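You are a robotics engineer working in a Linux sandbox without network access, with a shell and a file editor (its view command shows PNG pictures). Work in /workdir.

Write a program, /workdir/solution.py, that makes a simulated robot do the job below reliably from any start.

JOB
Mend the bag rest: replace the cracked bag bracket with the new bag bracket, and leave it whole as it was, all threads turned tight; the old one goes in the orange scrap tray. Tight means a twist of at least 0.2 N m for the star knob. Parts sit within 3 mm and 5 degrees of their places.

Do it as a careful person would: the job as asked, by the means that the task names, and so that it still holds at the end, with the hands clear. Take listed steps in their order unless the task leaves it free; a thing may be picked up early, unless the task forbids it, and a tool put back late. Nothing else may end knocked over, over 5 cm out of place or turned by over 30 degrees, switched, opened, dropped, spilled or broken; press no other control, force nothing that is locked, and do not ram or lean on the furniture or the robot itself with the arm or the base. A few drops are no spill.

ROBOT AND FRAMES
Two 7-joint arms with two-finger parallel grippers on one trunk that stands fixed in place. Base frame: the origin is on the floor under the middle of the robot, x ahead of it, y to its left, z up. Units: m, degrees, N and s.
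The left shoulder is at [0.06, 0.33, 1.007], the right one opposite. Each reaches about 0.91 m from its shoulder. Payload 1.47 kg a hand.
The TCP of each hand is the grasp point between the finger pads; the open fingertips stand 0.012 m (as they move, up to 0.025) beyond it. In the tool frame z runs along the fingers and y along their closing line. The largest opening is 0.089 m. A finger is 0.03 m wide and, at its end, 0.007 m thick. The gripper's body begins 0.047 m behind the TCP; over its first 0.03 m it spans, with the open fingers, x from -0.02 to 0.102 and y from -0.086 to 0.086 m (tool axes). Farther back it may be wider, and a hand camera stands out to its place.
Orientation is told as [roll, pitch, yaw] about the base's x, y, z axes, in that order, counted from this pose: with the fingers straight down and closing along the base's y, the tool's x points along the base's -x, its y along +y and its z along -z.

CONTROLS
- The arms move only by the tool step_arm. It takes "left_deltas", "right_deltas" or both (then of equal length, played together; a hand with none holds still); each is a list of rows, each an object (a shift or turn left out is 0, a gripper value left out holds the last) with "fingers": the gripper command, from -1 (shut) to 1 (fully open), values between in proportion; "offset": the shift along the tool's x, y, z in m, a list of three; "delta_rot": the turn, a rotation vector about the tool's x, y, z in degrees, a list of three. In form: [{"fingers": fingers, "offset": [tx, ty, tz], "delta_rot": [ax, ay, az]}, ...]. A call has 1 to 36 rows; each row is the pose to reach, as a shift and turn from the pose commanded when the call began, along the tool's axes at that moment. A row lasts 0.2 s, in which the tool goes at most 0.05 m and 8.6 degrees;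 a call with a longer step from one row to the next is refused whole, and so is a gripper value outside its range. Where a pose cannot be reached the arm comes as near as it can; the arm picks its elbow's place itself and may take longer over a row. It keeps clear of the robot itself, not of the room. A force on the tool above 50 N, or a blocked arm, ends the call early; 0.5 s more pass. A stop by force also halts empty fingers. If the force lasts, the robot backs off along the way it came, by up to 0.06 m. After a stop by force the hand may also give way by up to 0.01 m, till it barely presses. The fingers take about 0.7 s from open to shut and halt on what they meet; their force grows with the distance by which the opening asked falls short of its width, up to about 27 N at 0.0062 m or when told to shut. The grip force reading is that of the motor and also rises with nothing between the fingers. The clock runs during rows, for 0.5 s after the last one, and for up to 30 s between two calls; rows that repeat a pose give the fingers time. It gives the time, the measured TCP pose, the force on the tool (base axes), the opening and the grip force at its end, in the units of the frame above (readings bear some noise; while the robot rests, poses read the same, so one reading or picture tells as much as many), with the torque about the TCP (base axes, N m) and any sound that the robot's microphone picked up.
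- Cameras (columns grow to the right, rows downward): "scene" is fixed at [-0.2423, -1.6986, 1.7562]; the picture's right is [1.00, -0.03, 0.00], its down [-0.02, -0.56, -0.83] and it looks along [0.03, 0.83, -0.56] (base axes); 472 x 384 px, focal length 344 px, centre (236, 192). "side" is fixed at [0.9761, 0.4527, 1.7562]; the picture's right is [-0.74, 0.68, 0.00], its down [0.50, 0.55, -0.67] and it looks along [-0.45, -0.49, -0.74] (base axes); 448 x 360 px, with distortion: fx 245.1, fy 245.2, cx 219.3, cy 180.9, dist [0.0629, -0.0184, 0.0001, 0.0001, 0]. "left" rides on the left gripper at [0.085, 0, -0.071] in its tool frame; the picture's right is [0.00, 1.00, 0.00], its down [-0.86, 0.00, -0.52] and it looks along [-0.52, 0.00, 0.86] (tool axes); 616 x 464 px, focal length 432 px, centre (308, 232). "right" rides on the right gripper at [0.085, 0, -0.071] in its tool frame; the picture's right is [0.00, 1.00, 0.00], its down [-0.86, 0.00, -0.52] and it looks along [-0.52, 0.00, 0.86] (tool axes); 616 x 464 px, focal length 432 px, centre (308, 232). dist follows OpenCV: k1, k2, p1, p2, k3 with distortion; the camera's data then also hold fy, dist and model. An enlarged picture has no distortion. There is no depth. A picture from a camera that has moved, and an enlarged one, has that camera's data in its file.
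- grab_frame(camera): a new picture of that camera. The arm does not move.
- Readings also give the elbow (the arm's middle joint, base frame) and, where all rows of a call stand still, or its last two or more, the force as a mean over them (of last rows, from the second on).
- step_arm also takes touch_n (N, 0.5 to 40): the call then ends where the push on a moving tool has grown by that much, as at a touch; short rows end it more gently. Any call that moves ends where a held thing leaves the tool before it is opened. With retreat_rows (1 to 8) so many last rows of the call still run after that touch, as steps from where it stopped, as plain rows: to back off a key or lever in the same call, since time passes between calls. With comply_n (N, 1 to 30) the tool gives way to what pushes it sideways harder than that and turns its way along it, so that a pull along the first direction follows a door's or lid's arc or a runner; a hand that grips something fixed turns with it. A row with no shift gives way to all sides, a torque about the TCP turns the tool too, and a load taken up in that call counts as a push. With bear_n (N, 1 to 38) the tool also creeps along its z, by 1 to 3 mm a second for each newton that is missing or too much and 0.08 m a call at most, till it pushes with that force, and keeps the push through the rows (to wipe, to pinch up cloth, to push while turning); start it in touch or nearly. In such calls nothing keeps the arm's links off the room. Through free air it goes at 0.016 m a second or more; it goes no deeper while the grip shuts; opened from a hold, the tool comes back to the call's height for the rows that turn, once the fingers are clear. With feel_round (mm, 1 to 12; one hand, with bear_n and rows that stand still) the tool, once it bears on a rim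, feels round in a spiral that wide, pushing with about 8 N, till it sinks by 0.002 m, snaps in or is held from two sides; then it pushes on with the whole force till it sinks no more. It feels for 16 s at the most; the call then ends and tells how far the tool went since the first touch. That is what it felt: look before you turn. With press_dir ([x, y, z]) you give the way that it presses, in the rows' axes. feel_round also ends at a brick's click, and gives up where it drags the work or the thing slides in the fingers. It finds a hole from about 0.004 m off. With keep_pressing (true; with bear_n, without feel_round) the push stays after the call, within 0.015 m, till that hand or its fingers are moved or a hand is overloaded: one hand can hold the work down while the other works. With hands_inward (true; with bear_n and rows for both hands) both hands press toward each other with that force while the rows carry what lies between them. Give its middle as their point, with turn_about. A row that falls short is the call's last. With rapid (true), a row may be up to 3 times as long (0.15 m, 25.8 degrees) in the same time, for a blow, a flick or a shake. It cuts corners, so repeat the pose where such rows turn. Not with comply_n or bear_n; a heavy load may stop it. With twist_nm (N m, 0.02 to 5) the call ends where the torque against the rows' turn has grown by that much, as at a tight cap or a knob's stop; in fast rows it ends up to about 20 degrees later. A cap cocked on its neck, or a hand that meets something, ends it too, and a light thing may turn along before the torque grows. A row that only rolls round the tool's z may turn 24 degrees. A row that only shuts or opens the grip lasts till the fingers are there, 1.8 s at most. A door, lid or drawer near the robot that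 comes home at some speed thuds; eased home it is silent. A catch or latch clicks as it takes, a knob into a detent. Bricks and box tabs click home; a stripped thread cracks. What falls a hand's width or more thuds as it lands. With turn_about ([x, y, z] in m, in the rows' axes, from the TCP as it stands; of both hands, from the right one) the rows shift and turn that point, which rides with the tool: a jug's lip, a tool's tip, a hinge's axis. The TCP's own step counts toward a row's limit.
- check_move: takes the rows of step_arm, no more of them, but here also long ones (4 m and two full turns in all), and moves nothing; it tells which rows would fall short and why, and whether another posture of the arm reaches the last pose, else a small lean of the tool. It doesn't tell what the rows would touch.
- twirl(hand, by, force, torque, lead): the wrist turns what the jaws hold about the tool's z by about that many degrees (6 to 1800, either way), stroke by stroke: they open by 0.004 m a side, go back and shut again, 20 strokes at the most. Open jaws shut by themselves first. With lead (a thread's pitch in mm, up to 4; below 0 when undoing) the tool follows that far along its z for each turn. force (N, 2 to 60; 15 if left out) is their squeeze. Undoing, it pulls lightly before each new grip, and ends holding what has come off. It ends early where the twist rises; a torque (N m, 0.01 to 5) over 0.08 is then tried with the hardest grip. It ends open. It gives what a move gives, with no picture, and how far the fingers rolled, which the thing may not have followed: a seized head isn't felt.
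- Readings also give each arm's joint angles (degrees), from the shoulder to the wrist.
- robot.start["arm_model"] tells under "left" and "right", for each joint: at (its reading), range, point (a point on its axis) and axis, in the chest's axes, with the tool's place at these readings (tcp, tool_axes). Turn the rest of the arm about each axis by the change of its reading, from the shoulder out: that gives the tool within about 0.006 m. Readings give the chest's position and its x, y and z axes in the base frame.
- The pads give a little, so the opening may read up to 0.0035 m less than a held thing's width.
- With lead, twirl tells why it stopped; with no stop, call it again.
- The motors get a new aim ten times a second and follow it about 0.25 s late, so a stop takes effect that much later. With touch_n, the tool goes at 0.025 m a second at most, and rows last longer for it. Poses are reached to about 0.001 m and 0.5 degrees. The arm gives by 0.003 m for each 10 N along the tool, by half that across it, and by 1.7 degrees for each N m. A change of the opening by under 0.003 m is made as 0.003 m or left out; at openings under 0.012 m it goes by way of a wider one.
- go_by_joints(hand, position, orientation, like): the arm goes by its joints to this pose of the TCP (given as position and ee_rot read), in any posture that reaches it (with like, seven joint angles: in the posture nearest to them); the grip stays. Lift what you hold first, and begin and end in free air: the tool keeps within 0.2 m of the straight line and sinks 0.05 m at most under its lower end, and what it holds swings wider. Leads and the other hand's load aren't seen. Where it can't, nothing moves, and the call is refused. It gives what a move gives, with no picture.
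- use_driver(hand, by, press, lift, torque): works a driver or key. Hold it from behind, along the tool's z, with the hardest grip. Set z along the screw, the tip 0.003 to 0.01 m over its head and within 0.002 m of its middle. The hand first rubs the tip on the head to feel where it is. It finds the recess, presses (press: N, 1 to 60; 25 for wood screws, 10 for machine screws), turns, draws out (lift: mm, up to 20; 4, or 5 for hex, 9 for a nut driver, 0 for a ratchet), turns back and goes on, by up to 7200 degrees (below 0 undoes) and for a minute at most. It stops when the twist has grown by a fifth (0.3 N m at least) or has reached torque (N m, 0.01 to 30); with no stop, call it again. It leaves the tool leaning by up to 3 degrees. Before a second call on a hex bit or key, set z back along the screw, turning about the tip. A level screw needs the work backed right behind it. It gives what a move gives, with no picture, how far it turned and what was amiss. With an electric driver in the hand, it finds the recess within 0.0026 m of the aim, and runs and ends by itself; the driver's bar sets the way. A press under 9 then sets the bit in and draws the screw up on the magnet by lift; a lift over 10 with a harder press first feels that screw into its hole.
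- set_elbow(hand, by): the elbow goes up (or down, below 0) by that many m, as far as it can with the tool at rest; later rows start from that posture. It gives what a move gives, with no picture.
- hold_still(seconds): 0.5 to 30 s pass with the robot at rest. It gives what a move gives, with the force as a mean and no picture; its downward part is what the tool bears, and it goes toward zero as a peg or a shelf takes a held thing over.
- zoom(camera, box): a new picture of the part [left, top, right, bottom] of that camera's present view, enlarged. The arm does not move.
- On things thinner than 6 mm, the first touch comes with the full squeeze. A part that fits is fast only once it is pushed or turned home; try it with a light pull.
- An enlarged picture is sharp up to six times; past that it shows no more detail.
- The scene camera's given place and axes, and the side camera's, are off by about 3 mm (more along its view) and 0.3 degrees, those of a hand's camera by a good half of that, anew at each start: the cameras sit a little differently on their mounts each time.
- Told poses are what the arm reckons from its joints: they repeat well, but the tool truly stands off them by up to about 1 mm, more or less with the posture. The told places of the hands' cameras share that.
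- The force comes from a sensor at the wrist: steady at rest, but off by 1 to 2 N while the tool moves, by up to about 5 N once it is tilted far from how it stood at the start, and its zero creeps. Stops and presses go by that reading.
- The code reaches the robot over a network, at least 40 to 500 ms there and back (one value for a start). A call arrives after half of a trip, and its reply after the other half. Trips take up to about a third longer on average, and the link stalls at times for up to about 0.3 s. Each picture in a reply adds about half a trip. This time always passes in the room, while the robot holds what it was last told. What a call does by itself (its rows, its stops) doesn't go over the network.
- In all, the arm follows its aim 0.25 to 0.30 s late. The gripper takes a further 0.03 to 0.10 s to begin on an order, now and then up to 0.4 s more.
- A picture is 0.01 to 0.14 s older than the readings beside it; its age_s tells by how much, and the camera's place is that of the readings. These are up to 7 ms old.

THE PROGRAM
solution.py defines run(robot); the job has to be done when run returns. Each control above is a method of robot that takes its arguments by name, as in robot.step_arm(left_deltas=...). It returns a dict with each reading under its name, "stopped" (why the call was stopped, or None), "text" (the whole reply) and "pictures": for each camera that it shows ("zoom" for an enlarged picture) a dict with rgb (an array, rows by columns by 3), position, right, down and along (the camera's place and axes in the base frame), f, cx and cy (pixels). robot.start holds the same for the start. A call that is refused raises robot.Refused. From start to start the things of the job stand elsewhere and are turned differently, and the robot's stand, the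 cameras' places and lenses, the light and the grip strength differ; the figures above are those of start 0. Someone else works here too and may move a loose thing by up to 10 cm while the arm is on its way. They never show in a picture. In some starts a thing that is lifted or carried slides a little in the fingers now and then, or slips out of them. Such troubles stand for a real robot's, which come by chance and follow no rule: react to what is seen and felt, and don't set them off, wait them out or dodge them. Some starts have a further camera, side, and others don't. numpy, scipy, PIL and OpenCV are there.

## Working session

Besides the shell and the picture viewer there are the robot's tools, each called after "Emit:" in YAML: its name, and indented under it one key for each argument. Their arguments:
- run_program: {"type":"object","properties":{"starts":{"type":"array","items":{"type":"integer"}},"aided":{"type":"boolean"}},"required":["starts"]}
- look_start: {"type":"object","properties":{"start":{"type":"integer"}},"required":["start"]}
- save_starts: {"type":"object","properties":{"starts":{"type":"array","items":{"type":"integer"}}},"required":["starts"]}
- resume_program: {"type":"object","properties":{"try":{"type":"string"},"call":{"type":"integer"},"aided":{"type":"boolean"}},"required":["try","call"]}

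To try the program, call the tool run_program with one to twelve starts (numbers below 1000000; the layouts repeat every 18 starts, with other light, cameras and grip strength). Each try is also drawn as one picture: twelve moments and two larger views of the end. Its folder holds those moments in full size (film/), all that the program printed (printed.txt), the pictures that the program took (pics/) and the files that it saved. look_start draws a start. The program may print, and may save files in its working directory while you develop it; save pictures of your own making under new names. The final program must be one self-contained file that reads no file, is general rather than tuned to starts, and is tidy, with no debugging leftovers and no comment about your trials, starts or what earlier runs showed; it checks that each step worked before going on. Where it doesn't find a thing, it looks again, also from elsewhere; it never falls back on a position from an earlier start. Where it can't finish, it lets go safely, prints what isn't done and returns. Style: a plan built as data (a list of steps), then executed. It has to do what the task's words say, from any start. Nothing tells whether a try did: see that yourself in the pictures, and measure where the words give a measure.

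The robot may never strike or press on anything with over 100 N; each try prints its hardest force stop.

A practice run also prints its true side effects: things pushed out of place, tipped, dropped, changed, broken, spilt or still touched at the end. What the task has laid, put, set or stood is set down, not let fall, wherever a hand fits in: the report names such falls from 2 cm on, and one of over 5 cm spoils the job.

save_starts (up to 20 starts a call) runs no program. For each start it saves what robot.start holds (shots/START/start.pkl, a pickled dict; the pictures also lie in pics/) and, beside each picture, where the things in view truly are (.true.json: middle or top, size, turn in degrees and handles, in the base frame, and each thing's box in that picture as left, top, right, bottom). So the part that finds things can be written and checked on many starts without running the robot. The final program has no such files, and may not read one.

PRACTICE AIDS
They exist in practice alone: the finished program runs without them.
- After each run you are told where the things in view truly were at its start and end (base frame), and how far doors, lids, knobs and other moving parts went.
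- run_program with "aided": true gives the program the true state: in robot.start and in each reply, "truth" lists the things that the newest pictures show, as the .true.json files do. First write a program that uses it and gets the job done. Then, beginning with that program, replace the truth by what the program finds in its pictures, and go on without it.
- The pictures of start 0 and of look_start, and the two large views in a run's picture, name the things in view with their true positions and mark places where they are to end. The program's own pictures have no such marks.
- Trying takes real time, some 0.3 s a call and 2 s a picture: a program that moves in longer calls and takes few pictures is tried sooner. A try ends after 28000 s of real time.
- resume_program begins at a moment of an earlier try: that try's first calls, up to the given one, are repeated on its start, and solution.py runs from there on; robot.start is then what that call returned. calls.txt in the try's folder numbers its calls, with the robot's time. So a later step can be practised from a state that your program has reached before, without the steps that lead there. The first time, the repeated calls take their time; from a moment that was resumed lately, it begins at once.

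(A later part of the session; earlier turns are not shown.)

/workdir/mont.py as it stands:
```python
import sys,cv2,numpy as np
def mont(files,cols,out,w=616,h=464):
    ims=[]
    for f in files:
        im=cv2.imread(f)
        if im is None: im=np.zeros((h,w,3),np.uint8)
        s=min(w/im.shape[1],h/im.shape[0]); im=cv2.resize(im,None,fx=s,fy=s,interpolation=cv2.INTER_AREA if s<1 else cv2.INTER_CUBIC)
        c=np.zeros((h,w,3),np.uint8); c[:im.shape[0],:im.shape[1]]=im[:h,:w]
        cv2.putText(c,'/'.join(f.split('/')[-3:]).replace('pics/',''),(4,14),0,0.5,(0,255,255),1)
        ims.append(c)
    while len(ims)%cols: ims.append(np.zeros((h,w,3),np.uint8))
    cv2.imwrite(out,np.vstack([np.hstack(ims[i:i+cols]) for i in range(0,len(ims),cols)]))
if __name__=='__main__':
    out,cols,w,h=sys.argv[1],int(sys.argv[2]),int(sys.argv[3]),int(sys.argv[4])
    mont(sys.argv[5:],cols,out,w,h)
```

View /workdir/dev/m.png

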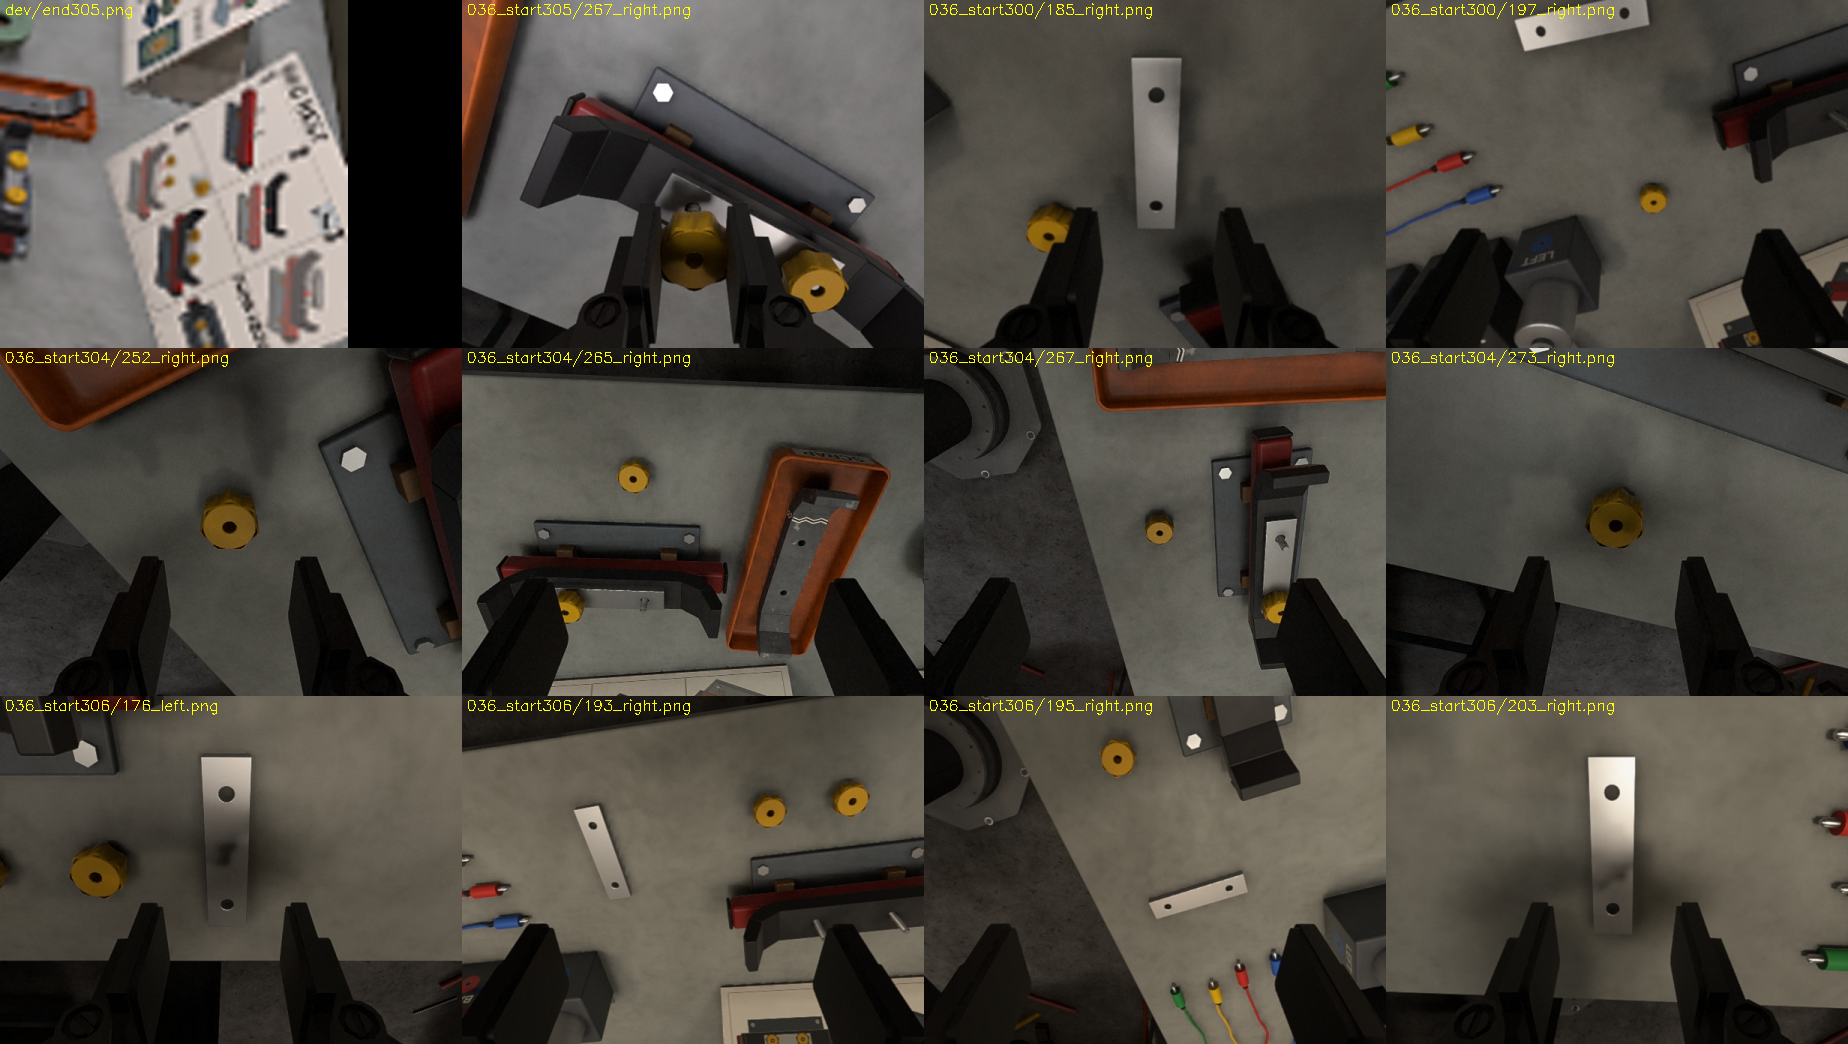

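Emit:
run_program:
  starts: [309,310,311,312,313,314,315,316,317]
  aided: false

```text
start 309: the program ran to its end; ended at 657 s after 272 calls; force stops 0; side effects: none; picture: runs/037_start309/film.png
truly, at the start (base frame, m): new bag bracket middle [0.579, -0.096, 0.765], turned 103.0 degrees; clamp plate middle [0.68, -0.025, 0.802], turned -90.0 degrees; star knob middle [0.68, 0.009, 0.815], turned -90.0 degrees; star knob middle [0.68, -0.059, 0.815], turned -90.0 degrees; cracked bag bracket middle [0.68, -0.025, 0.807], turned -90.0 degrees; scrap top [0.657, 0.181, 0.744], turned 17.0 degrees; green plug middle [0.547, -0.404, 0.746], turned 0.0 degrees; green grinding wheel middle [0.65, 0.335, 0.78], turned -90.0 degrees; orange scrap tray middle [0.657, 0.181, 0.755], turned 17.0 degrees; yellow plug middle [0.597, -0.41, 0.746], turned 180.0 degrees; red plug middle [0.635, -0.389, 0.746], turned 0.0 degrees; round wooden prop middle [0.65, 0.335, 0.755], turned -90.0 degrees; reducing bush middle [0.57, 0.425, 0.749], turned -90.0 degrees; blue plug middle [0.679, -0.384, 0.746], turned 0.0 degrees
truly, at the end (base frame, m): new bag bracket middle [0.68, -0.025, 0.807], turned 90.0 degrees; clamp plate middle [0.68, -0.025, 0.802], turned -90.0 degrees; star knob middle [0.68, 0.009, 0.815], turned -105.0 degrees; star knob middle [0.68, -0.059, 0.815], turned -123.0 degrees; cracked bag bracket middle [0.657, 0.181, 0.769], turned -163.0 degrees; scrap top [0.657, 0.181, 0.744], turned 17.0 degrees; green plug middle [0.547, -0.404, 0.746], turned 0.0 degrees; reducing bush middle [0.57, 0.425, 0.749], turned -90.0 degrees; green grinding wheel middle [0.65, 0.335, 0.78], turned -90.0 degrees; yellow plug middle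 [0.597, -0.41, 0.746], turned 180.0 degrees; paper blotter middle [0.585, 0.51, 0.758], turned -90.0 degrees; red plug middle [0.635, -0.389, 0.746], turned 0.0 degrees; round wooden prop middle [0.65, 0.335, 0.755], turned -90.0 degrees; brass hand nut middle [0.645, 0.438, 0.748], turned -90.0 degrees; blue plug middle [0.679, -0.384, 0.746], turned 0.0 degrees; blotter rest middle [0.585, 0.555, 0.751], turned -90.0 degrees
Done: the new bracket is fitted, both knobs are tight and the cracked bracket is in the tray.

start 310: the program ran to its end; ended at 605 s after 257 calls; force stops 0; side effects: none; picture: runs/037_start310/film.png
truly, at the start (base frame, m): new bag bracket middle [0.577, -0.07, 0.765], turned 100.0 degrees; clamp plate middle [0.68, -0.075, 0.802], turned -90.0 degrees; star knob middle [0.68, -0.041, 0.815], turned -90.0 degrees; star knob middle [0.68, -0.109, 0.815], turned -90.0 degrees; cracked bag bracket middle [0.68, -0.075, 0.807], turned -90.0 degrees; scrap top [0.661, 0.114, 0.744], turned 5.0 degrees; green grinding wheel middle [0.65, 0.285, 0.78], turned -90.0 degrees; round wooden prop middle [0.65, 0.285, 0.755], turned -90.0 degrees; reducing bush middle [0.57, 0.375, 0.749], turned -90.0 degrees; orange scrap tray middle [0.661, 0.114, 0.755], turned 5.0 degrees; brass hand nut middle [0.645, 0.388, 0.748], turned -90.0 degrees; paper blotter middle [0.585, 0.46, 0.758], turned -90.0 degrees
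truly, at the end (base frame, m): new bag bracket middle [0.68, -0.075, 0.807], turned 90.0 degrees; clamp plate middle [0.68, -0.075, 0.802], turned -90.0 degrees; star knob middle [0.68, -0.041, 0.815], turned -96.0 degrees; star knob middle [0.68, -0.109, 0.815], turned 175.0 degrees; cracked bag bracket middle [0.66, 0.114, 0.769], turned -175.0 degrees; scrap top [0.661, 0.114, 0.744], turned 5.0 degrees; reducing bush middle [0.57, 0.375, 0.749], turned -90.0 degrees; green plug middle [0.547, -0.454, 0.746], turned 0.0 degrees; paper blotter middle [0.585, 0.46, 0.758], turned -90.0 degrees; green grinding wheel middle [0.65, 0.285, 0.78], turned -90.0 degrees; brass hand nut middle [0.645, 0.388, 0.748], turned -90.0 degrees; blotter rest middle [0.585, 0.505, 0.751], turned -90.0 degrees; red plug middle [0.635, -0.438, 0.746], turned 0.0 degrees; blue plug middle [0.679, -0.433, 0.746], turned 0.0 degrees
Done: the new bracket is fitted, both knobs are tight and the cracked bracket is in the tray.

start 311: the program ran to its end; ended at 571 s after 257 calls; force stops 0; side effects: none; picture: runs/037_start311/film.png
truly, at the start (base frame, m): new bag bracket middle [0.621, -0.288, 0.765], turned -35.0 degrees; clamp plate middle [0.68, -0.075, 0.802], turned -90.0 degrees; star knob middle [0.68, -0.041, 0.815], turned -90.0 degrees; star knob middle [0.68, -0.109, 0.815], turned -90.0 degrees; cracked bag bracket middle [0.68, -0.075, 0.807], turned -90.0 degrees; scrap top [0.681, 0.121, 0.744], turned 5.0 degrees; green plug middle [0.547, -0.454, 0.746], turned 0.0 degrees; yellow plug middle [0.596, -0.46, 0.746], turned 180.0 degrees; red plug middle [0.635, -0.439, 0.746], turned 0.0 degrees
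truly, at the end (base frame, m): new bag bracket middle [0.681, -0.075, 0.807], turned -90.0 degrees; clamp plate middle [0.68, -0.075, 0.802], turned -90.0 degrees; star knob middle [0.68, -0.041, 0.815], turned -127.0 degrees; star knob middle [0.68, -0.109, 0.815], turned -92.0 degrees; cracked bag bracket middle [0.68, 0.121, 0.769], turned -175.0 degrees; scrap top [0.681, 0.121, 0.744], turned 5.0 degrees; reducing bush middle [0.57, 0.375, 0.749], turned -90.0 degrees; green plug middle [0.547, -0.454, 0.746], turned 0.0 degrees; paper blotter middle [0.585, 0.46, 0.758], turned -90.0 degrees; green grinding wheel middle [0.65, 0.285, 0.78], turned -90.0 degrees; brass hand nut middle [0.645, 0.388, 0.748], turned -90.0 degrees; blotter rest middle [0.585, 0.505, 0.751], turned -90.0 degrees; round wooden prop middle [0.65, 0.285, 0.755], turned -90.0 degrees; red plug middle [0.635, -0.439, 0.746], turned 0.0 degrees; paper blotter middle [0.585, 0.55, 0.758], turned -90.0 degrees; blue plug middle [0.679, -0.434, 0.746], turned 0.0 degrees
Done: the new bracket is fitted, both knobs are tight and the cracked bracket is in the tray.

start 312: the program ran to its end; ended at 611 s after 274 calls; force stops 0; side effects: none; picture: runs/037_start312/film.png
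truly, at the start (base frame, m): new bag bracket middle [0.572, -0.061, 0.765], turned -110.0 degrees; clamp plate middle [0.68, -0.025, 0.802], turned -90.0 degrees; star knob middle [0.68, 0.009, 0.815], turned -90.0 degrees; star knob middle [0.68, -0.059, 0.815], turned -90.0 degrees; cracked bag bracket middle [0.68, -0.025, 0.807], turned -90.0 degrees; scrap top [0.666, 0.2, 0.744], turned 2.0 degrees; green plug middle [0.547, -0.404, 0.746], turned 0.0 degrees; yellow plug middle [0.597, -0.41, 0.746], turned 180.0 degrees; red plug middle [0.635, -0.389, 0.746], turned 0.0 degrees; blue plug middle [0.679, -0.384, 0.746], turned 0.0 degrees
truly, at the end (base frame, m): new bag bracket middle [0.68, -0.025, 0.807], turned -90.0 degrees; clamp plate middle [0.68, -0.025, 0.802], turned -90.0 degrees; star knob middle [0.68, 0.009, 0.815], turned 168.0 degrees; star knob middle [0.68, -0.059, 0.815], turned -97.0 degrees; cracked bag bracket middle [0.665, 0.201, 0.769], turned -178.0 degrees; scrap top [0.666, 0.2, 0.744], turned 2.0 degrees; green plug middle [0.547, -0.404, 0.746], turned 0.0 degrees; reducing bush middle [0.57, 0.425, 0.749], turned -90.0 degrees; green grinding wheel middle [0.65, 0.335, 0.78], turned -90.0 degrees; yellow plug middle [0.597, -0.41, 0.746], turned 180.0 degrees; paper blotter middle [0.585, 0.51, 0.758], turned -90.0 degrees; round wooden prop middle [0.65, 0.335, 0.755], turned -90.0 degrees; red plug middle [0.635, -0.389, 0.746], turned 0.0 degrees; brass hand nut middle [0.645, 0.438, 0.748], turned -90.0 degrees; blue plug middle [0.679, -0.384, 0.746], turned 0.0 degrees; blotter rest middle [0.585, 0.555, 0.751], turned -90.0 degrees
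Done: the new bracket is fitted, both knobs are tight and the cracked bracket is in the tray.

start 313: the program ran to its end; ended at 629 s after 261 calls; force stops 0; side effects: none; picture: runs/037_start313/film.png
truly, at the start (base frame, m): new bag bracket middle [0.701, -0.28, 0.765], turned -12.0 degrees; clamp plate middle [0.68, -0.075, 0.802], turned -90.0 degrees; star knob middle [0.68, -0.041, 0.815], turned -90.0 degrees; star knob middle [0.68, -0.109, 0.815], turned -90.0 degrees; cracked bag bracket middle [0.68, -0.075, 0.807], turned -90.0 degrees; scrap top [0.674, 0.13, 0.744], turned -15.0 degrees; green plug middle [0.547, -0.454, 0.746], turned 0.0 degrees; yellow plug middle [0.596, -0.46, 0.746], turned 180.0 degrees; red plug middle [0.635, -0.439, 0.746], turned 0.0 degrees
truly, at the end (base frame, m): new bag bracket middle [0.68, -0.075, 0.807], turned 90.0 degrees; clamp plate middle [0.68, -0.074, 0.802], turned -90.0 degrees; star knob middle [0.68, -0.041, 0.815], turned -131.0 degrees; star knob middle [0.68, -0.109, 0.815], turned -91.0 degrees; cracked bag bracket middle [0.674, 0.129, 0.769], turned -15.0 degrees; scrap top [0.674, 0.13, 0.744], turned -15.0 degrees; reducing bush middle [0.57, 0.375, 0.749], turned -90.0 degrees; green plug middle [0.547, -0.454, 0.746], turned 0.0 degrees; paper blotter middle [0.585, 0.46, 0.758], turned -90.0 degrees; green grinding wheel middle [0.65, 0.285, 0.78], turned -90.0 degrees; yellow plug middle [0.596, -0.46, 0.746], turned 180.0 degrees; brass hand nut middle [0.645, 0.388, 0.748], turned -90.0 degrees; blotter rest middle [0.585, 0.505, 0.751], turned -90.0 degrees; round wooden prop middle [0.65, 0.285, 0.755], turned -90.0 degrees; red plug middle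 [0.635, -0.439, 0.746], turned 0.0 degrees; blue plug middle [0.679, -0.434, 0.746], turned 0.0 degrees
Done: the new bracket is fitted, both knobs are tight and the cracked bracket is in the tray.

start 314: the program ran to its end; ended at 554 s after 235 calls; force stops 0; side effects: none; picture: runs/037_start314/film.png
truly, at the start (base frame, m): new bag bracket middle [0.654, -0.329, 0.765], turned -17.0 degrees; clamp plate middle [0.68, -0.125, 0.802], turned -90.0 degrees; star knob middle [0.68, -0.091, 0.815], turned -90.0 degrees; star knob middle [0.68, -0.159, 0.815], turned -90.0 degrees; cracked bag bracket middle [0.68, -0.125, 0.807], turned -90.0 degrees; scrap top [0.708, 0.092, 0.744], turned -8.0 degrees; green plug middle [0.547, -0.504, 0.746], turned 0.0 degrees; green grinding wheel middle [0.65, 0.235, 0.78], turned -90.0 degrees
truly, at the end (base frame, m): new bag bracket middle [0.681, -0.125, 0.807], turned 90.0 degrees; clamp plate middle [0.681, -0.124, 0.802], turned -90.0 degrees; star knob middle [0.68, -0.091, 0.815], turned -128.0 degrees; star knob middle [0.68, -0.159, 0.815], turned -172.0 degrees; cracked bag bracket middle [0.707, 0.092, 0.769], turned 172.0 degrees; scrap top [0.708, 0.092, 0.744], turned -8.0 degrees; reducing bush middle [0.57, 0.325, 0.749], turned -90.0 degrees; paper blotter middle [0.585, 0.41, 0.758], turned -90.0 degrees; blotter rest middle [0.585, 0.455, 0.751], turned -90.0 degrees; green plug middle [0.547, -0.504, 0.746], turned 0.0 degrees; green grinding wheel middle [0.65, 0.235, 0.78], turned -90.0 degrees; brass hand nut middle [0.645, 0.338, 0.748], turned -90.0 degrees; yellow plug middle [0.596, -0.51, 0.746], turned 180.0 degrees; round wooden prop middle [0.65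, 0.235, 0.755], turned -90.0 degrees; wheel flange middle [0.635, 0.575, 0.747], turned -90.0 degrees
Done: the new bracket is fitted, both knobs are tight and the cracked bracket is in the tray.

start 315: the program ran to its end; ended at 618 s after 275 calls; force stops 0; side effects: none; picture: runs/037_start315/film.png
truly, at the start (base frame, m): new bag bracket middle [0.624, -0.158, 0.765], turned -99.0 degrees; clamp plate middle [0.73, -0.125, 0.802], turned -90.0 degrees; star knob middle [0.73, -0.091, 0.815], turned -90.0 degrees; star knob middle [0.73, -0.159, 0.815], turned -90.0 degrees; cracked bag bracket middle [0.73, -0.125, 0.807], turned -90.0 degrees; scrap top [0.704, 0.092, 0.744], turned -6.0 degrees; green grinding wheel middle [0.7, 0.235, 0.78], turned -90.0 degrees
truly, at the end (base frame, m): new bag bracket middle [0.73, -0.126, 0.807], turned -90.0 degrees; clamp plate middle [0.729, -0.124, 0.802], turned -91.0 degrees; star knob middle [0.73, -0.091, 0.815], turned -93.0 degrees; star knob middle [0.73, -0.159, 0.815], turned -177.0 degrees; cracked bag bracket middle [0.7, 0.092, 0.769], turned 175.0 degrees; scrap top [0.704, 0.092, 0.744], turned -6.0 degrees; reducing bush middle [0.62, 0.325, 0.749], turned -90.0 degrees; paper blotter middle [0.635, 0.41, 0.758], turned -90.0 degrees; green plug middle [0.597, -0.504, 0.746], turned 0.0 degrees; blotter rest middle [0.635, 0.455, 0.751], turned -90.0 degrees; paper blotter middle [0.635, 0.5, 0.758], turned -90.0 degrees; green grinding wheel middle [0.7, 0.235, 0.78], turned -90.0 degrees; brass hand nut middle [0.695, 0.338, 0.748], turned -90.0 degrees; round wooden prop middle [0.7, 0.235, 0.755], turned -90.0 degrees
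Trouble (put the clamp plate back): the clamp plate left the fingers
Done: the new bracket is fitted, both knobs are tight and the cracked bracket is in the tray.

start 316: the program ran to its end; ended at 589 s after 258 calls; force stops 0; side effects: none; picture: runs/037_start316/film.png
truly, at the start (base frame, m): new bag bracket middle [0.665, -0.306, 0.765], turned 10.0 degrees; clamp plate middle [0.68, -0.075, 0.802], turned -90.0 degrees; star knob middle [0.68, -0.041, 0.815], turned -90.0 degrees; star knob middle [0.68, -0.109, 0.815], turned -90.0 degrees; cracked bag bracket middle [0.68, -0.075, 0.807], turned -90.0 degrees; scrap top [0.713, 0.123, 0.744], turned -6.0 degrees; green grinding wheel middle [0.65, 0.285, 0.78], turned -90.0 degrees
truly, at the end (base frame, m): new bag bracket middle [0.68, -0.075, 0.807], turned 90.0 degrees; clamp plate middle [0.68, -0.076, 0.802], turned -90.0 degrees; star knob middle [0.68, -0.041, 0.815], turned -125.0 degrees; star knob middle [0.68, -0.109, 0.815], turned -92.0 degrees; cracked bag bracket middle [0.718, 0.123, 0.769], turned -6.0 degrees; scrap top [0.713, 0.123, 0.744], turned -6.0 degrees; reducing bush middle [0.57, 0.375, 0.749], turned -90.0 degrees; green plug middle [0.547, -0.454, 0.746], turned 0.0 degrees; paper blotter middle [0.585, 0.46, 0.758], turned -90.0 degrees; green grinding wheel middle [0.65, 0.285, 0.78], turned -90.0 degrees; yellow plug middle [0.597, -0.46, 0.746], turned -180.0 degrees; brass hand nut middle [0.645, 0.388, 0.748], turned -90.0 degrees; blotter rest middle [0.585, 0.505, 0.751], turned -90.0 degrees; round wooden prop middle [0.65, 0.285, 0.755], turned -90.0 degrees; red plug middle [0.635, -0.438, 0.746], turned 0.0 degrees; blue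 plug middle [0.679, -0.433, 0.746], turned 0.0 degrees
Done: the new bracket is fitted, both knobs are tight and the cracked bracket is in the tray.

start 317: the program ran to its end; ended at 598 s after 277 calls; force stops 0; side effects: none; picture: runs/037_start317/film.png
truly, at the start (base frame, m): new bag bracket middle [0.646, -0.316, 0.765], turned 141.0 degrees; clamp plate middle [0.68, -0.075, 0.802], turned -90.0 degrees; star knob middle [0.68, -0.041, 0.815], turned -90.0 degrees; star knob middle [0.68, -0.109, 0.815], turned -90.0 degrees; cracked bag bracket middle [0.68, -0.075, 0.807], turned -90.0 degrees; scrap top [0.728, 0.161, 0.744], turned -2.0 degrees; green plug middle [0.547, -0.454, 0.746], turned 0.0 degrees; green grinding wheel middle [0.65, 0.285, 0.78], turned -90.0 degrees
truly, at the end (base frame, m): new bag bracket middle [0.681, -0.075, 0.807], turned 90.0 degrees; clamp plate middle [0.68, -0.075, 0.802], turned -89.0 degrees; star knob middle [0.68, -0.041, 0.815], turned -126.0 degrees; star knob middle [0.68, -0.109, 0.815], turned -93.0 degrees; cracked bag bracket middle [0.734, 0.161, 0.769], turned -2.0 degrees; scrap top [0.728, 0.161, 0.744], turned -2.0 degrees; reducing bush middle [0.57, 0.375, 0.749], turned -90.0 degrees; green plug middle [0.547, -0.454, 0.746], turned 0.0 degrees; paper blotter middle [0.585, 0.46, 0.758], turned -90.0 degrees; green grinding wheel middle [0.65, 0.285, 0.78], turned -90.0 degrees; brass hand nut middle [0.645, 0.388, 0.748], turned -90.0 degrees; blotter rest middle [0.585, 0.505, 0.751], turned -90.0 degrees; round wooden prop middle [0.65, 0.285, 0.755], turned -90.0 degrees; red plug middle [0.635, -0.439, 0.746], turned 0.0 degrees; paper blotter middle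 [0.585, 0.55, 0.758], turned -90.0 degrees; blue plug middle [0.679, -0.434, 0.746], turned 0.0 degrees
Trouble (screw the first knob tight): the first knob does not go onto the studs in this grip
Done: the new bracket is fitted, both knobs are tight and the cracked bracket is in the tray.
```

```bash
cd /workdir && md5sum solution.py runs/036_start300/solution.py runs/037_start317/solution.py; python mont.py dev/m.png 4 462 348 $(ls runs/037_start317/pics/*.png | tail -12 | head -8) $(ls runs/037_start315/pics/*.png | tail -14 | head -4); cat runs/03[67]*/printed.txt | sort | uniq -c
```

```text
2a9355b6fcf313a44cb6a8c73b336ca0  solution.py
2a9355b6fcf313a44cb6a8c73b336ca0  runs/036_start300/solution.py
2a9355b6fcf313a44cb6a8c73b336ca0  runs/037_start317/solution.py
     18 Done: the new bracket is fitted, both knobs are tight and the cracked bracket is in the tray.
      1 Trouble (put the clamp plate back): the clamp plate left the fingers
      2 Trouble (put the clamp plate back): the fingers shut to 0.000 m, not on the clamp plate
      1 Trouble (screw the first knob tight): the first knob does not go onto the studs in this grip
      1 Trouble (screw the second knob tight): the fingers shut to 0.000 m, not on the second knob
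```

View /workdir/dev/m.png

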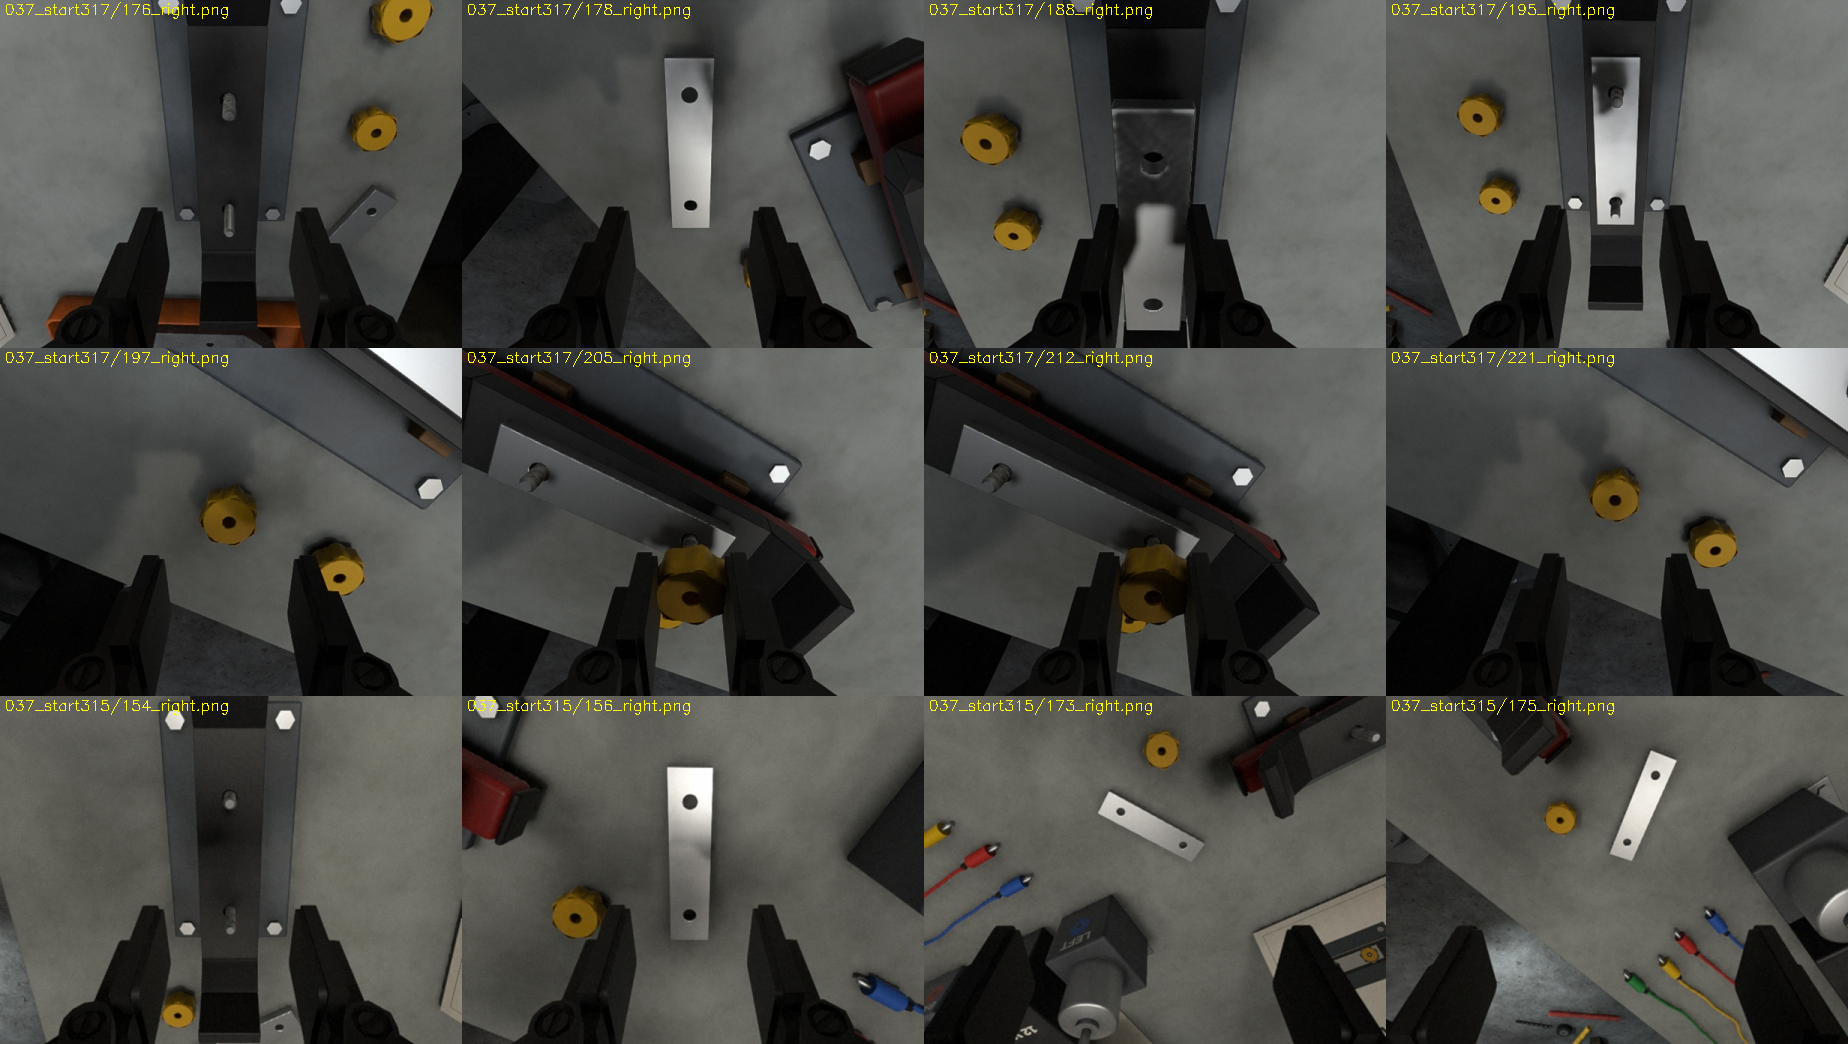

